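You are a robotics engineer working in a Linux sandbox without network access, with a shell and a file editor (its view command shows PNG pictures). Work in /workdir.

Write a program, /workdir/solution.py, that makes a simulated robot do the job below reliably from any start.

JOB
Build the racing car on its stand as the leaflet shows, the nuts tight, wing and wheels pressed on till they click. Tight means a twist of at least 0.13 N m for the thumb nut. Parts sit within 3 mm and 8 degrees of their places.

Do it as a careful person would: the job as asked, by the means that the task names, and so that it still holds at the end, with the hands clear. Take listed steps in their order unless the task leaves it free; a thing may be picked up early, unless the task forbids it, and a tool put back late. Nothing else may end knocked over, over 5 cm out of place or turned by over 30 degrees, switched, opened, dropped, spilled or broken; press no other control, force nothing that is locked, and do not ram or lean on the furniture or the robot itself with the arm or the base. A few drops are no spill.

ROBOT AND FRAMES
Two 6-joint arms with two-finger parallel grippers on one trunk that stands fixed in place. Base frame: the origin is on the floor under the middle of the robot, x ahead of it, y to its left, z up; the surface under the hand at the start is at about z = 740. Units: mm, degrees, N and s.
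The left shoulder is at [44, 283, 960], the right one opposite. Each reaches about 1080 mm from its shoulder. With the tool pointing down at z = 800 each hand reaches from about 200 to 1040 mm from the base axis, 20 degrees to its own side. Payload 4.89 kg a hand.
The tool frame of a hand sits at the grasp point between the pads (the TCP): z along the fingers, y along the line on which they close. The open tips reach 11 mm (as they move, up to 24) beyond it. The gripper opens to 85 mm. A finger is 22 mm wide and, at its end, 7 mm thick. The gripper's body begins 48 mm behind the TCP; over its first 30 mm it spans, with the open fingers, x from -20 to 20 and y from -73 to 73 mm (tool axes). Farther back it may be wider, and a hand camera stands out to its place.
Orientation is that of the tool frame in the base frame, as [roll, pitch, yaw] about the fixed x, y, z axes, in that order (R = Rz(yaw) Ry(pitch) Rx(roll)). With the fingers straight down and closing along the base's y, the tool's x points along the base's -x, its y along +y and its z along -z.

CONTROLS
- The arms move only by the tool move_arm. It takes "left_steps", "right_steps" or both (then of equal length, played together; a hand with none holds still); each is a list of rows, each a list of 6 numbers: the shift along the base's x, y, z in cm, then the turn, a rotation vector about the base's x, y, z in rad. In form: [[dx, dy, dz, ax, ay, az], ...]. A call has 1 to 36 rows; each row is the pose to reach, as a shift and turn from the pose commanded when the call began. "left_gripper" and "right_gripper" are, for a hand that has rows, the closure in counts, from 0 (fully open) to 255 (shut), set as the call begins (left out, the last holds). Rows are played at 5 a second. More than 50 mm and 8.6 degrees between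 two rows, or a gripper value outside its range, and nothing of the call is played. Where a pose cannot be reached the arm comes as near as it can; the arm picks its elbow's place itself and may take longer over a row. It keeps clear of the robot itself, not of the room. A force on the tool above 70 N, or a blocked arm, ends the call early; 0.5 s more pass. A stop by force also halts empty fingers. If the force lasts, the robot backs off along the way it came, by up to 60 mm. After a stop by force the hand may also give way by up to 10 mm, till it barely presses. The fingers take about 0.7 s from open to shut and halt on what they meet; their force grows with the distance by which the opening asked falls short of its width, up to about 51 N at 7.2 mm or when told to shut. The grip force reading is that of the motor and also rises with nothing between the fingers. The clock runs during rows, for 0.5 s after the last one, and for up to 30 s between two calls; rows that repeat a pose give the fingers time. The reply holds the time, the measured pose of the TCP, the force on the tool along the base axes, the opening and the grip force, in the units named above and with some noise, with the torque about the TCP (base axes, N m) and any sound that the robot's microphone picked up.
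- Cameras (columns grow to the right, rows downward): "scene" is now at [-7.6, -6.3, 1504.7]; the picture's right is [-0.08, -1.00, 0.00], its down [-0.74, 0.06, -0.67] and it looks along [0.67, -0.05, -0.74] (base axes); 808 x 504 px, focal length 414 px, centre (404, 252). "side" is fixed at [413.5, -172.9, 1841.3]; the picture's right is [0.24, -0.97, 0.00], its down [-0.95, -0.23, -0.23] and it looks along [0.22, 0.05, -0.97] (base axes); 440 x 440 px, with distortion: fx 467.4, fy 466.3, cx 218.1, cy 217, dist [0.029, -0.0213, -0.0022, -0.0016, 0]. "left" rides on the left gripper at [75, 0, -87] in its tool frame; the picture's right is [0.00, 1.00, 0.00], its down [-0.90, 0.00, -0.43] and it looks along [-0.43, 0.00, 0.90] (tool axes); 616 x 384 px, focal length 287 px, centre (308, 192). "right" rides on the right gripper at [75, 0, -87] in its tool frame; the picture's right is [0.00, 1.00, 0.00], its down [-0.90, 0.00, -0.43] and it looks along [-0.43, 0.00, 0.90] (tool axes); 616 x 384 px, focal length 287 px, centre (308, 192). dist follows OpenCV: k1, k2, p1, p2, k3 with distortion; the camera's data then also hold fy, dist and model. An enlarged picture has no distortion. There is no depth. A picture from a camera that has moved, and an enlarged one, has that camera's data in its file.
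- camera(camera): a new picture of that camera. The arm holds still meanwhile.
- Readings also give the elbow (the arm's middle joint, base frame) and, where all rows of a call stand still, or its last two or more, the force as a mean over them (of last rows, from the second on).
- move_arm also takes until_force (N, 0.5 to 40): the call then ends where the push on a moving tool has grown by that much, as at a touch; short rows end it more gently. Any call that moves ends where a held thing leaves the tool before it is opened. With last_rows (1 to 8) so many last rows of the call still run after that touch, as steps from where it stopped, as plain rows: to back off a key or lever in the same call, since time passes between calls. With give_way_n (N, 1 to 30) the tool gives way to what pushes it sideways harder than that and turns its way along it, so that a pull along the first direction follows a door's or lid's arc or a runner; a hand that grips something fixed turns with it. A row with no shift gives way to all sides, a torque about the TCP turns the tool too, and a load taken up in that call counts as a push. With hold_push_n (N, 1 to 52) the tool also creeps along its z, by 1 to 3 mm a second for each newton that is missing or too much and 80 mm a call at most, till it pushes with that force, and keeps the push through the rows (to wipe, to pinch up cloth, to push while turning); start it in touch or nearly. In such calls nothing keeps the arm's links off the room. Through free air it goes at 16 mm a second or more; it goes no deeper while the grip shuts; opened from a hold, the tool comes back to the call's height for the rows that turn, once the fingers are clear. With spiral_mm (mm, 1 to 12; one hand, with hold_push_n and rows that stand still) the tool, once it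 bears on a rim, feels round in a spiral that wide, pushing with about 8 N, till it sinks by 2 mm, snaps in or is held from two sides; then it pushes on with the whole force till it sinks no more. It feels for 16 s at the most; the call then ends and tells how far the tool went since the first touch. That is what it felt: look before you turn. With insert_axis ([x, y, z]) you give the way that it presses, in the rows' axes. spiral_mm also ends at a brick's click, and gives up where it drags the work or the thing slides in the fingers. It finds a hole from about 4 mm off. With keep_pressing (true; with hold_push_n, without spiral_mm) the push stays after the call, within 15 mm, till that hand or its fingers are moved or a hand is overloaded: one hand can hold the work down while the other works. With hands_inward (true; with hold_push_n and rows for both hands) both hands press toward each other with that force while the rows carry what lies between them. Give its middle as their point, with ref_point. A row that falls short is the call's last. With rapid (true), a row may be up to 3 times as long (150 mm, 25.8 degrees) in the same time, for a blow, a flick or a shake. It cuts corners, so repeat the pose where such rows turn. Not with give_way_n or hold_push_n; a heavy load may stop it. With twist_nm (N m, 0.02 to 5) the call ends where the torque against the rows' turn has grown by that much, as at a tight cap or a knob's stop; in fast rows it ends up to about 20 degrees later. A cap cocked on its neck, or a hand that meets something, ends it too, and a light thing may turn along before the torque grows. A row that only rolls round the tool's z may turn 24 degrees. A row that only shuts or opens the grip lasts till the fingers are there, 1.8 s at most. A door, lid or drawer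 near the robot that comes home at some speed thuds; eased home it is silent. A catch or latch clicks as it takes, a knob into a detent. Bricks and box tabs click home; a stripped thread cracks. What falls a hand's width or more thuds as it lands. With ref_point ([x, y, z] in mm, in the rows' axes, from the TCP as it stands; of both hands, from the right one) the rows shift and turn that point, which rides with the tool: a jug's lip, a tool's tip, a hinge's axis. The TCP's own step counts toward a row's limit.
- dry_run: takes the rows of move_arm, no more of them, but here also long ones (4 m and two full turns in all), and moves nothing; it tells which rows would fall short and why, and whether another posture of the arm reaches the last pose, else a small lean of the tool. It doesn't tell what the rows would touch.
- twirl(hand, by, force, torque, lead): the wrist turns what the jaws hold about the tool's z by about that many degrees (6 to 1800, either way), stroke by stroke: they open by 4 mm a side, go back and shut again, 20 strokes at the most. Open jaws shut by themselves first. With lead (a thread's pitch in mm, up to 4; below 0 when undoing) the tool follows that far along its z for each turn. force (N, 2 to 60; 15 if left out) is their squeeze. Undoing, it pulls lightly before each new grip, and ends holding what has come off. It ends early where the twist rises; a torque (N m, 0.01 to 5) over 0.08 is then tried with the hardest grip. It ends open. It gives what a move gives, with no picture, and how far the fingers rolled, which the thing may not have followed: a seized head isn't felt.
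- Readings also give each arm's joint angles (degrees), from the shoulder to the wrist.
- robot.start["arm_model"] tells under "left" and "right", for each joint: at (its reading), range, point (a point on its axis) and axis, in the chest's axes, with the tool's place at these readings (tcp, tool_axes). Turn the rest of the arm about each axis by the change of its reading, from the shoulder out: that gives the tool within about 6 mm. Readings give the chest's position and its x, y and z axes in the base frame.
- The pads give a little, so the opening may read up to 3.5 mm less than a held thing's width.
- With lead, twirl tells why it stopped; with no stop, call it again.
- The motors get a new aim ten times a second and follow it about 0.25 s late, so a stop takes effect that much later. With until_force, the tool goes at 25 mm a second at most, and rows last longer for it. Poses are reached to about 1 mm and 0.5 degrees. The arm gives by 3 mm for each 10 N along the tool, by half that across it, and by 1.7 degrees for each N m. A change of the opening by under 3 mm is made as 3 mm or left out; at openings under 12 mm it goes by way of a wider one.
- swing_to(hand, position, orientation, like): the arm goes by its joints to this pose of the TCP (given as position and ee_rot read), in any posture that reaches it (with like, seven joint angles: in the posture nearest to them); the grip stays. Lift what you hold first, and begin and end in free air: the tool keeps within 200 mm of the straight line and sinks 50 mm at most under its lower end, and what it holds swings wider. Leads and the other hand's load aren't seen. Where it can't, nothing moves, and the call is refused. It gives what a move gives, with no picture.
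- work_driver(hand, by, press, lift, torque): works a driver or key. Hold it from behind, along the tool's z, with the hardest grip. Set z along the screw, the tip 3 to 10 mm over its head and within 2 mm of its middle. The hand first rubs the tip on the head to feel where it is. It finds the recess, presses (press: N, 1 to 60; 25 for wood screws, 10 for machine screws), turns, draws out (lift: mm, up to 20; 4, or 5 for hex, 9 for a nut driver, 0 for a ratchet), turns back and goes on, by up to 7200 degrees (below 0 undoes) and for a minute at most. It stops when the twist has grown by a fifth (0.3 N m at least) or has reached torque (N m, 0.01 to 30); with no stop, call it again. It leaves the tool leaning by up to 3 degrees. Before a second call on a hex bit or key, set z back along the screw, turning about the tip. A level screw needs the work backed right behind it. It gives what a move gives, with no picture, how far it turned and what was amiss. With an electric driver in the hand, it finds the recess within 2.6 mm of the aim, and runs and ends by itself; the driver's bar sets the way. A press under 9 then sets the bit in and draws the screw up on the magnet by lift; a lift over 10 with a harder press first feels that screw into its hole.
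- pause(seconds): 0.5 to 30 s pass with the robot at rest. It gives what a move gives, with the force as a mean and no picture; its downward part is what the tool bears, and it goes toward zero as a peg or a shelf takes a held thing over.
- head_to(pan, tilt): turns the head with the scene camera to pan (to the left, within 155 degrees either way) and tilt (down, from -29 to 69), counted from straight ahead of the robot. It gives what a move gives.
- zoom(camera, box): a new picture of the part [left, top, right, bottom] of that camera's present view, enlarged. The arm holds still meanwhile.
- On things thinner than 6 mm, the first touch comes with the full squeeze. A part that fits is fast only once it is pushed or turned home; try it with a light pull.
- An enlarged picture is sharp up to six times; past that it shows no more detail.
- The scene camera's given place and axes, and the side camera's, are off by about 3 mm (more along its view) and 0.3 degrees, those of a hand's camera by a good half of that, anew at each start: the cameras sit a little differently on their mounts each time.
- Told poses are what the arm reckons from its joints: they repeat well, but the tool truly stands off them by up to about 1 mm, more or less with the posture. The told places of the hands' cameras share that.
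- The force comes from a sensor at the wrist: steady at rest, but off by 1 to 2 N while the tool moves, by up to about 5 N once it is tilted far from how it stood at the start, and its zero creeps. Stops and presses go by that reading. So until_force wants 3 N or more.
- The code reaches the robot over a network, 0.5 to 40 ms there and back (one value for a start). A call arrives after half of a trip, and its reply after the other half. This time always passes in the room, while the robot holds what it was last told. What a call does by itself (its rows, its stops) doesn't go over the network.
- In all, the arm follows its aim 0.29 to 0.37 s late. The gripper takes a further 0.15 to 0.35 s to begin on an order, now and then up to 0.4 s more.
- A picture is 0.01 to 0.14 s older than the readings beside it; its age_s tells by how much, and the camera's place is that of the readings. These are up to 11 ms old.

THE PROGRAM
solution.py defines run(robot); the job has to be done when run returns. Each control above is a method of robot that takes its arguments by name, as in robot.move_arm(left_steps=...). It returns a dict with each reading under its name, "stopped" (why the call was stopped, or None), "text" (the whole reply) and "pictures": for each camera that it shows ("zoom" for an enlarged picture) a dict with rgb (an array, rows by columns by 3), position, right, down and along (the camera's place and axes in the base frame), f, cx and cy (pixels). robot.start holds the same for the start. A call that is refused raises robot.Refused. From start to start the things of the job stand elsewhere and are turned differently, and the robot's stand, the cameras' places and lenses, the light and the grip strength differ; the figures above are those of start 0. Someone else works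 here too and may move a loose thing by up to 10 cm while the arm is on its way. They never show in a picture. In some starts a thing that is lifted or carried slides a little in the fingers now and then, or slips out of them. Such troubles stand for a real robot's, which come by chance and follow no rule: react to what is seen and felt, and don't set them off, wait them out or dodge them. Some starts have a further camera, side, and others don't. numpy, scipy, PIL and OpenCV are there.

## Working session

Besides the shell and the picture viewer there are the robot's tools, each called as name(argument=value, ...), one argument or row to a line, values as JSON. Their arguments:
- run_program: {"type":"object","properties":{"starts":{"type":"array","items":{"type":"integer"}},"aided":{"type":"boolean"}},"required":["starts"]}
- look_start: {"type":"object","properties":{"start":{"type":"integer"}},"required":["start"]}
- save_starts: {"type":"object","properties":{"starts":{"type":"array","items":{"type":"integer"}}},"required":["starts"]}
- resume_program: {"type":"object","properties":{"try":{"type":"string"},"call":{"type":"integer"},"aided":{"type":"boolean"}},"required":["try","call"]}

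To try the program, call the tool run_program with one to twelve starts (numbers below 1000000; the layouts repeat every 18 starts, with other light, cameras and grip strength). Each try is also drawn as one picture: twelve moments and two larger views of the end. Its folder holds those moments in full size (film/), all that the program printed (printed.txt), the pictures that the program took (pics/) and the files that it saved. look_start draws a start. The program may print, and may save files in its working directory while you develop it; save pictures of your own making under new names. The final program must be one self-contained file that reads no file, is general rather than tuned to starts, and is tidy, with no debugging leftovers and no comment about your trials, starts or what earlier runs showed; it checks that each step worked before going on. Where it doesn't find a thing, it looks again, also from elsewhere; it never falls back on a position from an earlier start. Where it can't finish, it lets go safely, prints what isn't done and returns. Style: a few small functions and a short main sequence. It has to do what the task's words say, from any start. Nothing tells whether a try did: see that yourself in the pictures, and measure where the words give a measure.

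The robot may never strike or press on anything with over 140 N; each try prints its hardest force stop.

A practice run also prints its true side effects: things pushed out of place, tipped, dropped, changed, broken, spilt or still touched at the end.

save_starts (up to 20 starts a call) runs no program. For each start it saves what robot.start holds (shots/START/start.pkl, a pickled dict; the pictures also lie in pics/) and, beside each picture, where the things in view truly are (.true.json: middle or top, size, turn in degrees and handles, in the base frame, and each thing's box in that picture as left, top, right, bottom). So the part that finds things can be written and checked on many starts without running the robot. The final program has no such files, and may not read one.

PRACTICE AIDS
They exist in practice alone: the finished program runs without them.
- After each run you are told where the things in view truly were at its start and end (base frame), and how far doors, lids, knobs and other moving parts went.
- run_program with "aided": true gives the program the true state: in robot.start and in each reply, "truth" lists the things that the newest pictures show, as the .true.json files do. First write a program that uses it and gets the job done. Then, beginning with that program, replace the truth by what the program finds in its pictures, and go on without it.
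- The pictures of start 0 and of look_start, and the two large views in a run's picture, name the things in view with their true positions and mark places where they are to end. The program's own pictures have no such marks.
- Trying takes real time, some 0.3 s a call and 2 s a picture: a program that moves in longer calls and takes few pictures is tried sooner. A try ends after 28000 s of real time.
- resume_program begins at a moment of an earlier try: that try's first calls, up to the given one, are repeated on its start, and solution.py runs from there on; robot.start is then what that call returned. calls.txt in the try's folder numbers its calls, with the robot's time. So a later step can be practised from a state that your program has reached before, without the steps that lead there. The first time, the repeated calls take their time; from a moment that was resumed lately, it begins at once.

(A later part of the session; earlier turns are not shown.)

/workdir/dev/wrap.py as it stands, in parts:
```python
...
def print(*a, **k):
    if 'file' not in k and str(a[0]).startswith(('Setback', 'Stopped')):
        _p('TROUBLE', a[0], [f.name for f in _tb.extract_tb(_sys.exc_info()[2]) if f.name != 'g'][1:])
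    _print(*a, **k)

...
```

run_program(
  starts=[157,158,161,164,165,173],
)

```text
start 157: the program ran to its end; ended at 1201 s after 542 calls; force stops 0; side effects: none; picture: runs/080_start157/film.png
truly, at the start (base frame, mm): car battery middle [431.0, 99.0, 751.0], turned 56.0 degrees; finned controller middle [536.0, 23.0, 751.0], turned -180.0 degrees; small receiver middle [542.0, -218.0, 749.0], turned 26.0 degrees; steering servo middle [509.0, -95.0, 757.0], turned 92.0 degrees; car motor middle [427.0, -208.0, 753.0], turned 147.0 degrees; battery strap middle [729.0, 260.0, 747.0], turned -112.0 degrees; front bumper middle [619.0, -136.0, 748.0], turned 36.0 degrees; aerial tube middle [710.0, -167.0, 808.0], turned -79.0 degrees; racing wheel middle [516.0, 355.0, 776.0], turned -1.0 degrees; racing wheel middle [515.0, 287.0, 776.0], turned 180.0 degrees; racing wheel middle [600.0, 354.0, 776.0], turned -1.0 degrees; racing wheel middle [599.0, 286.0, 776.0], turned 180.0 degrees; thumb nut middle [611.0, -39.0, 746.0], turned 60.0 degrees; thumb nut middle [679.0, -61.0, 746.0], turned -32.0 degrees; rear wing middle [798.0, -210.0, 750.0], turned -122.0 degrees; wheel board middle [557.0, 320.0, 746.0], turned -91.0 degrees
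truly, at the end (base frame, mm): car battery middle [654.0, 84.0, 794.0], turned 91.0 degrees; finned controller middle [697.0, 36.0, 794.0], turned 91.0 degrees; small receiver middle [657.0, 35.0, 792.0], turned -89.0 degrees; steering servo middle [610.0, 34.0, 800.0], turned -89.0 degrees; car motor middle [738.0, 61.0, 798.0], turned 91.0 degrees; battery strap middle [654.0, 84.0, 812.0], turned -89.0 degrees; front bumper middle [540.0, 58.0, 791.0], turned 91.0 degrees; aerial tube middle [738.0, 24.0, 843.0], turned -64.0 degrees; racing wheel middle [767.0, 130.0, 796.0], turned 1.0 degrees; racing wheel middle [569.0, -10.0, 796.0], turned -179.0 degrees; racing wheel middle [567.0, 127.0, 796.0], turned 1.0 degrees; racing wheel middle [769.0, -7.0, 796.0], turned 1.0 degrees; thumb nut middle [595.0, 83.0, 815.0], turned 64.0 degrees; thumb nut middle [713.0, 85.0, 815.0], turned -24.0 degrees; rear wing middle [798.0, 62.0, 840.0], turned -89.0 degrees; propeller duct middle [595.0, -458.0, 754.0], turned -90.0 degrees
The car is built.

start 158: the program ran to its end; ended at 1554 s after 816 calls; force stops 0; side effects: none; picture: runs/080_start158/film.png
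truly, at the start (base frame, mm): car battery middle [431.0, 100.0, 751.0], turned 78.0 degrees; finned controller middle [670.0, -144.0, 751.0], turned 67.0 degrees; small receiver middle [717.0, -286.0, 749.0], turned -79.0 degrees; steering servo middle [830.0, -146.0, 757.0], turned -137.0 degrees; car motor middle [491.0, -78.0, 753.0], turned 100.0 degrees; battery strap middle [805.0, 114.0, 747.0], turned 89.0 degrees; front bumper middle [559.0, 35.0, 748.0], turned -163.0 degrees; aerial tube middle [791.0, -332.0, 808.0], turned -63.0 degrees; racing wheel middle [710.0, 249.0, 776.0], turned 8.0 degrees; racing wheel middle [719.0, 181.0, 776.0], turned -172.0 degrees; racing wheel middle [793.0, 260.0, 776.0], turned 8.0 degrees; racing wheel middle [802.0, 193.0, 776.0], turned -172.0 degrees; thumb nut middle [622.0, -111.0, 746.0], turned 124.0 degrees; thumb nut middle [666.0, -247.0, 746.0], turned 36.0 degrees; rear wing middle [955.0, -341.0, 750.0], turned 66.0 degrees; car chassis middle [714.0, -40.0, 811.0], turned -90.0 degrees
truly, at the end (base frame, mm): car battery middle [703.0, -16.0, 794.0], turned 91.0 degrees; finned controller middle [745.0, -64.0, 794.0], turned 91.0 degrees; small receiver middle [705.0, -65.0, 792.0], turned -89.0 degrees; steering servo middle [658.0, -66.0, 800.0], turned -90.0 degrees; car motor middle [787.0, -39.0, 798.0], turned 91.0 degrees; battery strap middle [703.0, -16.0, 812.0], turned 91.0 degrees; front bumper middle [589.0, -42.0, 791.0], turned -89.0 degrees; aerial tube middle [786.0, -76.0, 843.0], turned -55.0 degrees; racing wheel middle [616.0, 28.0, 796.0], turned -179.0 degrees; racing wheel middle [818.0, -108.0, 796.0], turned -180.0 degrees; racing wheel middle [816.0, 30.0, 796.0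], turned 1.0 degrees; racing wheel middle [618.0, -110.0, 796.0], turned -179.0 degrees; thumb nut middle [762.0, -15.0, 815.0], turned 82.0 degrees; thumb nut middle [644.0, -17.0, 815.0], turned 54.0 degrees; rear wing middle [847.0, -38.0, 840.0], turned -89.0 degrees; brown mailer right front ear middle [548.0, 599.0, 741.0], turned to -0.0 degrees (shut 90.0, open 0.0)
truly, parts that move: brown mailer right front ear turns from 90 (shut) to 0 (open) degrees: -0 at the start, -0 to -0 on the way, -0 at the end
Setback: the fingers missed the battery.
Setback: the wheel slipped out of the fingers.
The car is built.

start 161: the program ran to its end; ended at 1424 s after 643 calls; force stops 0; side effects: none; picture: runs/080_start161/film.png
truly, at the start (base frame, mm): car battery middle [769.0, 220.0, 751.0], turned 96.0 degrees; finned controller middle [463.0, -422.0, 751.0], turned 76.0 degrees; small receiver middle [541.0, -31.0, 749.0], turned -160.0 degrees; steering servo middle [492.0, -269.0, 757.0], turned -175.0 degrees; car motor middle [774.0, 68.0, 753.0], turned -127.0 degrees; battery strap middle [820.0, 154.0, 747.0], turned 79.0 degrees; front bumper middle [410.0, -110.0, 748.0], turned 99.0 degrees; aerial tube middle [631.0, -319.0, 808.0], turned -125.0 degrees; racing wheel middle [497.0, 154.0, 776.0], turned 26.0 degrees; racing wheel middle [526.0, 93.0, 776.0], turned -154.0 degrees; racing wheel middle [572.0, 190.0, 776.0], turned 26.0 degrees; racing wheel middle [602.0, 129.0, 776.0], turned -154.0 degrees; thumb nut middle [560.0, -128.0, 746.0], turned -165.0 degrees; thumb nut middle [767.0, -33.0, 746.0], turned -9.0 degrees; rear wing middle [723.0, -166.0, 750.0], turned 4.0 degrees; aerial block middle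 [631.0, -319.0, 751.0], turned -125.0 degrees
truly, at the end (base frame, mm): car battery middle [653.0, -66.0, 794.0], turned 91.0 degrees; finned controller middle [696.0, -114.0, 794.0], turned 91.0 degrees; small receiver middle [656.0, -115.0, 792.0], turned -89.0 degrees; steering servo middle [609.0, -116.0, 800.0], turned -90.0 degrees; car motor middle [738.0, -89.0, 796.0], turned -89.0 degrees; battery strap middle [653.0, -66.0, 812.0], turned 91.0 degrees; front bumper middle [540.0, -91.0, 791.0], turned 90.0 degrees; aerial tube middle [737.0, -126.0, 843.0], turned -95.0 degrees; racing wheel middle [567.0, -22.0, 796.0], turned 1.0 degrees; racing wheel middle [769.0, -157.0, 796.0], turned -179.0 degrees; racing wheel middle [767.0, -19.0, 796.0], turned -179.0 degrees; racing wheel middle [569.0, -160.0, 796.0], turned -179.0 degrees; thumb nut middle [712.0, -65.0, 815.0], turned 127.0 degrees; thumb nut middle [594.0, -67.0, 815.0], turned 54.0 degrees; rear wing middle [798.0, -88.0, 840.0], turned -89.0 degrees; brown mailer right front ear middle [498.0, 549.0, 741.0], turned to -0.0 degrees (shut 90.0, open 0.0)
truly, parts that move: brown mailer right front ear turns from 90 (shut) to 0 (open) degrees: -0 at the start, -0 to -0 on the way, -0 at the end
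Setback: the motor slipped out of the fingers.
The car is built.

start 164: the program ran to its end; ended at 1505 s after 683 calls; force stops 0; side effects: none; picture: runs/080_start164/film.png
truly, at the start (base frame, mm): car battery middle [630.0, 264.0, 751.0], turned 63.0 degrees; finned controller middle [706.0, -68.0, 751.0], turned -73.0 degrees; small receiver middle [511.0, -54.0, 749.0], turned -6.0 degrees; steering servo middle [874.0, -300.0, 757.0], turned 51.0 degrees; car motor middle [697.0, 33.0, 753.0], turned 97.0 degrees; battery strap middle [641.0, 157.0, 747.0], turned -135.0 degrees; front bumper middle [565.0, 39.0, 748.0], turned -170.0 degrees; aerial tube middle [604.0, -258.0, 808.0], turned -117.0 degrees; racing wheel middle [416.0, 203.0, 776.0], turned -6.0 degrees; racing wheel middle [409.0, 135.0, 776.0], turned 174.0 degrees; racing wheel middle [500.0, 194.0, 776.0], turned -6.0 degrees; racing wheel middle [492.0, 126.0, 776.0], turned 174.0 degrees; thumb nut middle [662.0, -125.0, 746.0], turned -63.0 degrees; thumb nut middle [698.0, -168.0, 746.0], turned -131.0 degrees; rear wing middle [610.0, -182.0, 750.0], turned 0.0 degrees; aerial block middle [604.0, -258.0, 751.0], turned -117.0 degrees
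truly, at the end (base frame, mm): car battery middle [604.0, -16.0, 794.0], turned 91.0 degrees; finned controller middle [646.0, -64.0, 794.0], turned -89.0 degrees; small receiver middle [606.0, -65.0, 792.0], turned -89.0 degrees; steering servo middle [559.0, -65.0, 800.0], turned -90.0 degrees; car motor middle [688.0, -39.0, 798.0], turned 90.0 degrees; battery strap middle [603.0, -16.0, 812.0], turned -89.0 degrees; front bumper middle [491.0, -42.0, 791.0], turned 91.0 degrees; aerial tube middle [687.0, -76.0, 843.0], turned -110.0 degrees; racing wheel middle [717.0, 30.0, 796.0], turned -179.0 degrees; racing wheel middle [519.0, -110.0, 796.0], turned -179.0 degrees; racing wheel middle [517.0, 28.0, 796.0], turned 1.0 degrees; racing wheel middle [719.0, -108.0, 796.0], turned -179.0 degrees; thumb nut middle [545.0, -17.0, 815.0], turned -112.0 degrees; thumb nut middle [663.0, -15.0, 815.0], turned -127.0 degrees; rear wing middle [748.0, -38.0, 840.0], turned -89.0 degrees; brown mailer right front ear middle [448.0, 599.0, 741.0], turned to -0.0 degrees (shut 90.0, open 0.0)
truly, parts that move: brown mailer right front ear turns from 90 (shut) to 0 (open) degrees: -0 at the start, -0 to -0 on the way, -0 at the end
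The car is built.

start 165: the program ran to its end; ended at 1219 s after 548 calls; force stops 0; side effects: none; picture: runs/080_start165/film.png
truly, at the start (base frame, mm): car battery middle [406.0, 239.0, 751.0], turned -55.0 degrees; finned controller middle [432.0, -115.0, 751.0], turned 6.0 degrees; small receiver middle [406.0, -175.0, 749.0], turned -49.0 degrees; steering servo middle [513.0, -191.0, 757.0], turned 45.0 degrees; car motor middle [835.0, -271.0, 753.0], turned 161.0 degrees; battery strap middle [570.0, 78.0, 747.0], turned 80.0 degrees; front bumper middle [676.0, -146.0, 748.0], turned -119.0 degrees; aerial tube middle [563.0, -297.0, 808.0], turned -114.0 degrees; racing wheel middle [518.0, 214.0, 776.0], turned 2.0 degrees; racing wheel middle [521.0, 146.0, 776.0], turned -178.0 degrees; racing wheel middle [602.0, 217.0, 776.0], turned 2.0 degrees; racing wheel middle [605.0, 149.0, 776.0], turned -178.0 degrees; thumb nut middle [462.0, 60.0, 746.0], turned 9.0 degrees; thumb nut middle [585.0, -196.0, 746.0], turned 23.0 degrees; rear wing middle [715.0, -273.0, 750.0], turned -61.0 degrees; wheel board middle [561.0, 181.0, 746.0], turned -88.0 degrees
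truly, at the end (base frame, mm): car battery middle [604.0, -16.0, 794.0], turned -89.0 degrees; finned controller middle [647.0, -64.0, 794.0], turned -89.0 degrees; small receiver middle [607.0, -65.0, 792.0], turned -89.0 degrees; steering servo middle [560.0, -65.0, 800.0], turned -89.0 degrees; car motor middle [688.0, -39.0, 798.0], turned 90.0 degrees; battery strap middle [604.0, -16.0, 812.0], turned 91.0 degrees; front bumper middle [491.0, -42.0, 791.0], turned -89.0 degrees; aerial tube middle [688.0, -76.0, 843.0], turned -98.0 degrees; racing wheel middle [517.0, 27.0, 796.0], turned 1.0 degrees; racing wheel middle [719.0, -107.0, 796.0], turned 1.0 degrees; racing wheel middle [717.0, 30.0, 796.0], turned 1.0 degrees; racing wheel middle [519.0, -110.0, 796.0], turned 1.0 degrees; thumb nut middle [545.0, -17.0, 815.0], turned -154.0 degrees; thumb nut middle [663.0, -15.0, 815.0], turned 40.0 degrees; rear wing middle [748.0, -38.0, 840.0], turned -89.0 degrees; brown mailer right front ear middle [448.0, 599.0, 741.0], turned to -0.0 degrees (shut 90.0, open 0.0)
truly, parts that move: brown mailer right front ear turns from 90 (shut) to 0 (open) degrees: -0 at the start, -0 to -0 on the way, -0 at the end
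Setback: the wheel slipped out of the fingers.
The car is built.

start 173: the program ran to its end; ended at 1675 s after 869 calls; force stops 0; side effects: none; picture: runs/080_start173/film.png
truly, at the start (base frame, mm): car battery middle [835.0, 137.0, 751.0], turned 6.0 degrees; finned controller middle [830.0, 18.0, 751.0], turned 75.0 degrees; small receiver middle [742.0, -185.0, 749.0], turned -49.0 degrees; steering servo middle [604.0, -342.0, 757.0], turned -2.0 degrees; car motor middle [771.0, 25.0, 753.0], turned 87.0 degrees; battery strap middle [977.0, 178.0, 747.0], turned -92.0 degrees; front bumper middle [734.0, -273.0, 748.0], turned -110.0 degrees; aerial tube middle [768.0, -394.0, 808.0], turned -62.0 degrees; racing wheel middle [542.0, 94.0, 776.0], turned -4.0 degrees; racing wheel middle [537.0, 27.0, 776.0], turned 176.0 degrees; racing wheel middle [626.0, 88.0, 776.0], turned -4.0 degrees; racing wheel middle [621.0, 20.0, 776.0], turned 176.0 degrees; thumb nut middle [594.0, -195.0, 746.0], turned 29.0 degrees; rear wing middle [833.0, -289.0, 750.0], turned -87.0 degrees; wheel board middle [580.0, 57.0, 746.0], turned -94.0 degrees; propeller duct middle [645.0, -492.0, 754.0], turned -90.0 degrees
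truly, at the end (base frame, mm): car battery middle [705.0, -66.0, 794.0], turned 91.0 degrees; finned controller middle [747.0, -114.0, 794.0], turned 91.0 degrees; small receiver middle [707.0, -115.0, 792.0], turned -89.0 degrees; steering servo middle [660.0, -115.0, 800.0], turned -89.0 degrees; car motor middle [789.0, -89.0, 797.0], turned 90.0 degrees; battery strap middle [703.0, -67.0, 812.0], turned -89.0 degrees; front bumper middle [591.0, -91.0, 791.0], turned -89.0 degrees; aerial tube middle [788.0, -126.0, 843.0], turned -33.0 degrees; racing wheel middle [818.0, -20.0, 796.0], turned 1.0 degrees; racing wheel middle [620.0, -160.0, 796.0], turned 1.0 degrees; racing wheel middle [618.0, -23.0, 796.0], turned 1.0 degrees; racing wheel middle [820.0, -157.0, 796.0], turned -179.0 degrees; thumb nut middle [763.0, -65.0, 815.0], turned 20.0 degrees; thumb nut middle [645.0, -67.0, 815.0], turned 63.0 degrees; rear wing middle [849.0, -88.0, 840.0], turned -89.0 degrees; brown mailer right front ear middle [548.0, 549.0, 741.0], turned to -0.0 degrees (shut 90.0, open 0.0)
truly, parts that move: brown mailer right front ear turns from 90 (shut) to 0 (open) degrees: -0 at the start, -0 to -0 on the way, -0 at the end; brown mailer front wall turns from 90 (shut) to 0 (open) degrees: 0 at the start, 0 to 0 on the way, 0 at the end
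The car is built.
```

run_program(
  starts=[162,163,171,172,177,178],
)

```text
start 162: the program ran to its end; ended at 1716 s after 943 calls; force stops 0; side effects: none; picture: runs/081_start162/film.png
truly, at the start (base frame, mm): car battery middle [737.0, 78.0, 751.0], turned -44.0 degrees; finned controller middle [511.0, -32.0, 751.0], turned -139.0 degrees; small receiver middle [562.0, -220.0, 749.0], turned 13.0 degrees; steering servo middle [855.0, -391.0, 757.0], turned -2.0 degrees; car motor middle [815.0, -192.0, 753.0], turned -21.0 degrees; battery strap middle [582.0, 251.0, 747.0], turned -102.0 degrees; front bumper middle [683.0, -236.0, 748.0], turned -101.0 degrees; aerial tube middle [644.0, -340.0, 808.0], turned -109.0 degrees; racing wheel middle [511.0, 125.0, 776.0], turned 20.0 degrees; racing wheel middle [534.0, 61.0, 776.0], turned -160.0 degrees; racing wheel middle [590.0, 154.0, 776.0], turned 20.0 degrees; racing wheel middle [613.0, 90.0, 776.0], turned -160.0 degrees; thumb nut middle [759.0, -159.0, 746.0], turned 83.0 degrees; rear wing middle [776.0, -327.0, 750.0], turned -91.0 degrees; mended receiver middle [690.0, 366.0, 752.0], turned -86.0 degrees; aerial block middle [644.0, -340.0, 751.0], turned -109.0 degrees
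truly, at the end (base frame, mm): car battery middle [703.0, -66.0, 794.0], turned -89.0 degrees; finned controller middle [746.0, -114.0, 794.0], turned -89.0 degrees; small receiver middle [706.0, -115.0, 792.0], turned -89.0 degrees; steering servo middle [659.0, -116.0, 800.0], turned -89.0 degrees; car motor middle [788.0, -89.0, 798.0], turned 91.0 degrees; battery strap middle [704.0, -66.0, 812.0], turned -89.0 degrees; front bumper middle [590.0, -91.0, 791.0], turned -89.0 degrees; aerial tube middle [787.0, -126.0, 843.0], turned -94.0 degrees; racing wheel middle [617.0, -22.0, 796.0], turned 1.0 degrees; racing wheel middle [819.0, -157.0, 796.0], turned -179.0 degrees; racing wheel middle [817.0, -20.0, 796.0], turned -179.0 degrees; racing wheel middle [619.0, -160.0, 796.0], turned -179.0 degrees; thumb nut middle [762.0, -65.0, 815.0], turned 41.0 degrees; thumb nut middle [644.0, -67.0, 815.0], turned -107.0 degrees; rear wing middle [848.0, -88.0, 840.0], turned -89.0 degrees; brown mailer right front ear middle [548.0, 549.0, 741.0], turned to -0.0 degrees (shut 90.0, open 0.0)
truly, parts that move: brown mailer right front ear turns from 90 (shut) to 0 (open) degrees: -0 at the start, -0 to -0 on the way, -0 at the end; brown mailer front wall turns from 90 (shut) to 0 (open) degrees: 0 at the start, 0 to 0 on the way, 0 at the end; brown mailer right inner wall turns from 90 (shut) to 0 (open) degrees: -0 at the start, -0 to -0 on the way, -0 at the end
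Setback: the motor is no longer where it was.
Setback: the thumb nut does not go in.
The car is built.

start 163: the program ran to its end; ended at 1616 s after 752 calls; force stops 0; side effects: none; picture: runs/081_start163/film.png
truly, at the start (base frame, mm): car battery middle [729.0, 116.0, 751.0], turned 113.0 degrees; finned controller middle [469.0, -42.0, 751.0], turned 171.0 degrees; small receiver middle [475.0, 12.0, 749.0], turned -53.0 degrees; steering servo middle [365.0, -286.0, 757.0], turned -121.0 degrees; car motor middle [612.0, 142.0, 753.0], turned -6.0 degrees; battery strap middle [753.0, -17.0, 747.0], turned -178.0 degrees; front bumper middle [581.0, -293.0, 748.0], turned -180.0 degrees; aerial tube middle [581.0, -188.0, 808.0], turned -80.0 degrees; racing wheel middle [449.0, 274.0, 776.0], turned 5.0 degrees; racing wheel middle [454.0, 206.0, 776.0], turned -175.0 degrees; racing wheel middle [533.0, 281.0, 776.0], turned 5.0 degrees; racing wheel middle [538.0, 213.0, 776.0], turned -175.0 degrees; thumb nut middle [541.0, 48.0, 746.0], turned 21.0 degrees; thumb nut middle [687.0, -115.0, 746.0], turned 106.0 degrees; rear wing middle [710.0, -199.0, 750.0], turned -98.0 degrees; propeller duct middle [665.0, -392.0, 754.0], turned -90.0 degrees
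truly, at the end (base frame, mm): car battery middle [603.0, 34.0, 794.0], turned 91.0 degrees; finned controller middle [646.0, -14.0, 794.0], turned -89.0 degrees; small receiver middle [606.0, -15.0, 792.0], turned -89.0 degrees; steering servo middle [559.0, -15.0, 800.0], turned -90.0 degrees; car motor middle [688.0, 11.0, 798.0], turned 90.0 degrees; battery strap middle [603.0, 34.0, 812.0], turned -89.0 degrees; front bumper middle [490.0, 9.0, 791.0], turned -90.0 degrees; aerial tube middle [687.0, -26.0, 843.0], turned -75.0 degrees; racing wheel middle [517.0, 78.0, 796.0], turned 1.0 degrees; racing wheel middle [719.0, -58.0, 796.0], turned -179.0 degrees; racing wheel middle [717.0, 80.0, 796.0], turned 1.0 degrees; racing wheel middle [519.0, -60.0, 796.0], turned 1.0 degrees; thumb nut middle [663.0, 35.0, 815.0], turned -1.0 degrees; thumb nut middle [545.0, 33.0, 815.0], turned 128.0 degrees; rear wing middle [748.0, 12.0, 840.0], turned -89.0 degrees; propeller duct middle [545.0, -508.0, 754.0], turned -90.0 degrees
truly, parts that move: brown mailer right front ear turns from 90 (shut) to 0 (open) degrees: -0 at the start, -0 to -0 on the way, -0 at the end
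Setback: the fingers missed the controller.
The car is built.

start 171: the program ran to its end; ended at 1261 s after 556 calls; force stops 0; side effects: none; picture: runs/081_start171/film.png
truly, at the start (base frame, mm): car battery middle [634.0, 350.0, 751.0], turned -84.0 degrees; finned controller middle [666.0, -203.0, 751.0], turned 9.0 degrees; small receiver middle [722.0, -176.0, 749.0], turned -61.0 degrees; steering servo middle [559.0, -96.0, 757.0], turned 177.0 degrees; car motor middle [570.0, -3.0, 753.0], turned -84.0 degrees; battery strap middle [775.0, 267.0, 747.0], turned -154.0 degrees; front bumper middle [577.0, -286.0, 748.0], turned -22.0 degrees; aerial tube middle [699.0, -279.0, 808.0], turned -77.0 degrees; racing wheel middle [586.0, 262.0, 776.0], turned -1.0 degrees; racing wheel middle [586.0, 194.0, 776.0], turned 180.0 degrees; racing wheel middle [670.0, 261.0, 776.0], turned -1.0 degrees; racing wheel middle [670.0, 193.0, 776.0], turned 180.0 degrees; thumb nut middle [649.0, -76.0, 746.0], turned -154.0 degrees; thumb nut middle [845.0, -260.0, 746.0], turned -74.0 degrees; rear wing middle [767.0, -83.0, 750.0], turned -24.0 degrees; aerial block middle [699.0, -279.0, 751.0], turned -77.0 degrees
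truly, at the end (base frame, mm): car battery middle [705.0, 34.0, 794.0], turned -89.0 degrees; finned controller middle [747.0, -14.0, 794.0], turned 91.0 degrees; small receiver middle [707.0, -15.0, 792.0], turned -89.0 degrees; steering servo middle [661.0, -16.0, 800.0], turned -89.0 degrees; car motor middle [789.0, 11.0, 797.0], turned -89.0 degrees; battery strap middle [704.0, 34.0, 812.0], turned -89.0 degrees; front bumper middle [592.0, 8.0, 791.0], turned 91.0 degrees; aerial tube middle [789.0, -26.0, 843.0], turned -58.0 degrees; racing wheel middle [818.0, 80.0, 796.0], turned 1.0 degrees; racing wheel middle [620.0, -60.0, 796.0], turned -179.0 degrees; racing wheel middle [618.0, 77.0, 796.0], turned 1.0 degrees; racing wheel middle [820.0, -57.0, 796.0], turned -179.0 degrees; thumb nut middle [646.0, 33.0, 815.0], turned -85.0 degrees; thumb nut middle [764.0, 35.0, 815.0], turned -63.0 degrees; rear wing middle [849.0, 12.0, 840.0], turned -89.0 degrees; brown mailer right front ear middle [548.0, 649.0, 741.0], turned to -0.0 degrees (shut 90.0, open 0.0)
truly, parts that move: brown mailer right front ear turns from 90 (shut) to 0 (open) degrees: -0 at the start, -0 to -0 on the way, -0 at the end
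The car is built.

start 172: the program ran to its end; ended at 1575 s after 743 calls; force stops 0; side effects: none; picture: runs/081_start172/film.png
truly, at the start (base frame, mm): car battery middle [722.0, 264.0, 751.0], turned 32.0 degrees; finned controller middle [575.0, -14.0, 751.0], turned -16.0 degrees; small receiver middle [668.0, 41.0, 749.0], turned 17.0 degrees; steering servo middle [573.0, -138.0, 757.0], turned -71.0 degrees; car motor middle [520.0, -349.0, 753.0], turned -73.0 degrees; battery strap middle [722.0, 116.0, 747.0], turned -60.0 degrees; front bumper middle [916.0, -204.0, 748.0], turned -5.0 degrees; aerial tube middle [646.0, -220.0, 808.0], turned -84.0 degrees; racing wheel middle [488.0, 197.0, 776.0], turned -28.0 degrees; racing wheel middle [456.0, 137.0, 776.0], turned 152.0 degrees; racing wheel middle [562.0, 157.0, 776.0], turned -28.0 degrees; racing wheel middle [530.0, 97.0, 776.0], turned 152.0 degrees; thumb nut middle [610.0, -305.0, 746.0], turned -22.0 degrees; rear wing middle [768.0, -182.0, 750.0], turned -111.0 degrees; mended receiver middle [640.0, 416.0, 752.0], turned -86.0 degrees; aerial block middle [646.0, -220.0, 751.0], turned -84.0 degrees
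truly, at the end (base frame, mm): car battery middle [654.0, -16.0, 794.0], turned 91.0 degrees; finned controller middle [696.0, -65.0, 794.0], turned -89.0 degrees; small receiver middle [656.0, -65.0, 792.0], turned -90.0 degrees; steering servo middle [609.0, -65.0, 800.0], turned -90.0 degrees; car motor middle [738.0, -39.0, 798.0], turned -90.0 degrees; battery strap middle [654.0, -15.0, 812.0], turned -89.0 degrees; front bumper middle [540.0, -42.0, 791.0], turned 90.0 degrees; aerial tube middle [737.0, -76.0, 843.0], turned -80.0 degrees; racing wheel middle [767.0, 30.0, 796.0], turned 1.0 degrees; racing wheel middle [568.0, -110.0, 796.0], turned -179.0 degrees; racing wheel middle [567.0, 28.0, 796.0], turned 1.0 degrees; racing wheel middle [768.0, -108.0, 796.0], turned -179.0 degrees; thumb nut middle [594.0, -17.0, 815.0], turned 14.0 degrees; thumb nut middle [712.0, -15.0, 815.0], turned -16.0 degrees; rear wing middle [798.0, -38.0, 840.0], turned -89.0 degrees; brown mailer right front ear middle [498.0, 599.0, 741.0], turned to -0.0 degrees (shut 90.0, open 0.0)
truly, parts that move: brown mailer right front ear turns from 90 (shut) to 0 (open) degrees: -0 at the start, -0 to -0 on the way, -0 at the end; brown mailer right inner wall turns from 90 (shut) to 0 (open) degrees: -0 at the start, -0 to -0 on the way, -0 at the end
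Setback: the fingers missed the controller.
The car is built.

start 177: the program ran to its end; ended at 1486 s after 695 calls; force stops 0; side effects: none; picture: runs/081_start177/film.png
truly, at the start (base frame, mm): car battery middle [902.0, 234.0, 751.0], turned 74.0 degrees; finned controller middle [674.0, 36.0, 751.0], turned 103.0 degrees; small receiver middle [719.0, -10.0, 749.0], turned -174.0 degrees; steering servo middle [583.0, -233.0, 757.0], turned 151.0 degrees; car motor middle [463.0, -194.0, 753.0], turned -53.0 degrees; battery strap middle [707.0, 137.0, 747.0], turned -161.0 degrees; front bumper middle [557.0, 55.0, 748.0], turned 168.0 degrees; aerial tube middle [526.0, -262.0, 808.0], turned -95.0 degrees; racing wheel middle [457.0, 198.0, 776.0], turned 29.0 degrees; racing wheel middle [491.0, 138.0, 776.0], turned -150.0 degrees; racing wheel middle [530.0, 239.0, 776.0], turned 29.0 degrees; racing wheel middle [564.0, 180.0, 776.0], turned -150.0 degrees; thumb nut middle [712.0, -325.0, 746.0], turned -137.0 degrees; thumb nut middle [660.0, -336.0, 746.0], turned 6.0 degrees; rear wing middle [680.0, -154.0, 750.0], turned -61.0 degrees; aerial block middle [526.0, -262.0, 751.0], turned -95.0 degrees
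truly, at the end (base frame, mm): car battery middle [602.0, -16.0, 794.0], turned 91.0 degrees; finned controller middle [645.0, -64.0, 794.0], turned 91.0 degrees; small receiver middle [605.0, -65.0, 792.0], turned -89.0 degrees; steering servo middle [558.0, -66.0, 800.0], turned -89.0 degrees; car motor middle [687.0, -39.0, 798.0], turned -90.0 degrees; battery strap middle [601.0, -16.0, 812.0], turned -89.0 degrees; front bumper middle [489.0, -42.0, 791.0], turned 91.0 degrees; aerial tube middle [686.0, -76.0, 843.0], turned -79.0 degrees; racing wheel middle [516.0, 28.0, 796.0], turned 1.0 degrees; racing wheel middle [717.0, -107.0, 796.0], turned -179.0 degrees; racing wheel middle [716.0, 30.0, 796.0], turned 2.0 degrees; racing wheel middle [517.0, -110.0, 796.0], turned 2.0 degrees; thumb nut middle [543.0, -17.0, 815.0], turned -116.0 degrees; thumb nut middle [661.0, -15.0, 815.0], turned 26.0 degrees; rear wing middle [747.0, -38.0, 840.0], turned -89.0 degrees; brown mailer right front ear middle [448.0, 599.0, 741.0], turned to -0.0 degrees (shut 90.0, open 0.0)
truly, parts that move: brown mailer right front ear turns from 90 (shut) to 0 (open) degrees: -0 at the start, -0 to -0 on the way, -0 at the end
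The car is built.

start 178: the program ran to its end; ended at 1247 s after 558 calls; force stops 0; side effects: none; picture: runs/081_start178/film.png
truly, at the start (base frame, mm): car battery middle [740.0, 353.0, 751.0], turned 175.0 degrees; finned controller middle [618.0, -51.0, 751.0], turned 114.0 degrees; small receiver middle [508.0, -146.0, 749.0], turned -142.0 degrees; steering servo middle [342.0, -49.0, 757.0], turned 161.0 degrees; car motor middle [386.0, 139.0, 753.0], turned 113.0 degrees; battery strap middle [630.0, 404.0, 747.0], turned 177.0 degrees; front bumper middle [704.0, -182.0, 748.0], turned -61.0 degrees; aerial tube middle [621.0, -143.0, 808.0], turned -102.0 degrees; racing wheel middle [465.0, 323.0, 776.0], turned 3.0 degrees; racing wheel middle [469.0, 255.0, 776.0], turned -177.0 degrees; racing wheel middle [549.0, 327.0, 776.0], turned 3.0 degrees; racing wheel middle [552.0, 260.0, 776.0], turned -177.0 degrees; thumb nut middle [569.0, -183.0, 746.0], turned -28.0 degrees; thumb nut middle [677.0, -23.0, 746.0], turned 110.0 degrees; rear wing middle [696.0, 213.0, 750.0], turned -148.0 degrees; aerial block middle [621.0, -143.0, 751.0], turned -102.0 degrees
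truly, at the end (base frame, mm): car battery middle [601.0, 84.0, 794.0], turned 91.0 degrees; finned controller middle [644.0, 35.0, 794.0], turned 91.0 degrees; small receiver middle [604.0, 35.0, 792.0], turned -89.0 degrees; steering servo middle [557.0, 35.0, 800.0], turned -89.0 degrees; car motor middle [685.0, 61.0, 798.0], turned 90.0 degrees; battery strap middle [601.0, 84.0, 812.0], turned 91.0 degrees; front bumper middle [488.0, 59.0, 791.0], turned 91.0 degrees; aerial tube middle [685.0, 24.0, 843.0], turned -82.0 degrees; racing wheel middle [515.0, 128.0, 796.0], turned 1.0 degrees; racing wheel middle [716.0, -8.0, 796.0], turned -179.0 degrees; racing wheel middle [715.0, 130.0, 796.0], turned 1.0 degrees; racing wheel middle [516.0, -10.0, 796.0], turned -180.0 degrees; thumb nut middle [542.0, 83.0, 815.0], turned -17.0 degrees; thumb nut middle [660.0, 85.0, 815.0], turned 105.0 degrees; rear wing middle [745.0, 62.0, 840.0], turned -89.0 degrees; propeller duct middle [545.0, -458.0, 754.0], turned -90.0 degrees
The car is built.
```

```bash
cd /workdir && cmp solution.py final_v4.py && cmp solution.py runs/081_start178/solution.py && echo same
grep -n "open(\|pickle\|truth\|imwrite\|imread\|np.load\|np.save" solution.py; grep -n "print(" solution.py
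cat > dev/ends.py <<'E'
"""end truths: battery, controller, receiver, servo, motor, strap, bumper, aerial, wing, 2 nuts, 4 wheels"""
import numpy as np
SEATS=np.array([(-14,24),(28,-25),(-12,-25),(-58.5,-25),(70,0),(-14,24),(-128,0),(69,-37),(130,0),(-73,24),(45,24),(100,68.7),(100,-68.7),(-100,68.7),(-100,-68.7)])
E={157:"654 84 697 36 657 35 610 34 738 61 654 84 540 58 738 24 798 62 595 83 713 85 767 130 769 -7 567 127 569 -10",
158:"703 -16 745 -64 705 -65 658 -66 787 -39 703 -16 589 -42 786 -76 847 -38 644 -17 762 -15 816 30 818 -108 616 28 618 -110",
161:"653 -66 696 -114 656 -115 609 -116 738 -89 653 -66 540 -91 737 -126 798 -88 594 -67 712 -65 767 -19 769 -157 567 -22 569 -160",
164:"604 -16 646 -64 606 -65 559 -65 688 -39 603 -16 491 -42 687 -76 748 -38 545 -17 663 -15 717 30 719 -108 517 28 519 -110",
165:"604 -16 647 -64 607 -65 560 -65 688 -39 604 -16 491 -42 688 -76 748 -38 545 -17 663 -15 717 30 719 -107 517 27 519 -110",
173:"705 -66 747 -114 707 -115 660 -115 789 -89 703 -67 591 -91 788 -126 849 -88 645 -67 763 -65 818 -20 820 -157 618 -23 620 -160",
162:"703 -66 746 -114 706 -115 659 -116 788 -89 704 -66 590 -91 787 -126 848 -88 644 -67 762 -65 817 -20 819 -157 617 -22 619 -160",
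163:"603 34 646 -14 606 -15 559 -15 688 11 603 34 490 9 687 -26 748 12 545 33 663 35 717 80 719 -58 517 78 519 -60",
171:"705 34 747 -14 707 -15 661 -16 789 11 704 34 592 8 789 -26 849 12 646 33 764 35 818 80 820 -57 618 77 620 -60",
172:"654 -16 696 -65 656 -65 609 -65 738 -39 654 -15 540 -42 737 -76 798 -38 594 -17 712 -15 767 30 768 -108 567 28 568 -110",
177:"602 -16 645 -64 605 -65 558 -66 687 -39 601 -16 489 -42 686 -76 747 -38 543 -17 661 -15 716 30 717 -107 516 28 517 -110",
178:"601 84 644 35 604 35 557 35 685 61 601 84 488 59 685 24 745 62 542 83 660 85 715 130 716 -8 515 128 516 -10"}
for s,t in E.items():
    p=np.array(t.split(),float).reshape(-1,2)@(1,1j); q=SEATS@(1,1j)
    r=((p-p.mean())*np.conj(q-q.mean())).sum(); r/=abs(r); o=p.mean()-r*q.mean()
    g=round((o.real-17)/50)*50+17+1j*(round((o.imag-10)/50)*50+10)
    print(s,f'worst part {abs(p-o-r*q).max():.1f} mm; car on stand {abs(o-g):.1f} mm, {np.degrees(np.angle(r)):.1f} deg')
E
python3 dev/ends.py; ls runs/081_start162/pics | grep png | sort -n | tail -4
```

```text
same
1974:            print(f"Setback: {reason}.")
2061:        print("The car is built.")
2063:        print(f"Stopped because {reason}. Not done: {', '.join(kind.name for kind, _ in steps) or 'centring the car'}.")
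157 worst part 0.6 mm; car on stand 1.2 mm, 0.9 deg
158 worst part 0.9 mm; car on stand 0.1 mm, 0.7 deg
161 worst part 0.7 mm; car on stand 0.7 mm, 0.8 deg
164 worst part 1.2 mm; car on stand 1.0 mm, 0.7 deg
165 worst part 0.7 mm; car on stand 1.3 mm, 0.8 deg
173 worst part 1.7 mm; car on stand 1.7 mm, 0.8 deg
162 worst part 0.7 mm; car on stand 0.8 mm, 0.7 deg
163 worst part 0.8 mm; car on stand 0.9 mm, 0.7 deg
171 worst part 0.9 mm; car on stand 2.1 mm, 0.9 deg
172 worst part 1.1 mm; car on stand 0.7 mm, 0.6 deg
177 worst part 1.2 mm; car on stand 0.5 mm, 0.8 deg
178 worst part 0.6 mm; car on stand 1.6 mm, 0.6 deg
991_zoom.png
995_right.png
998_zoom.png
1001_zoom.png
```

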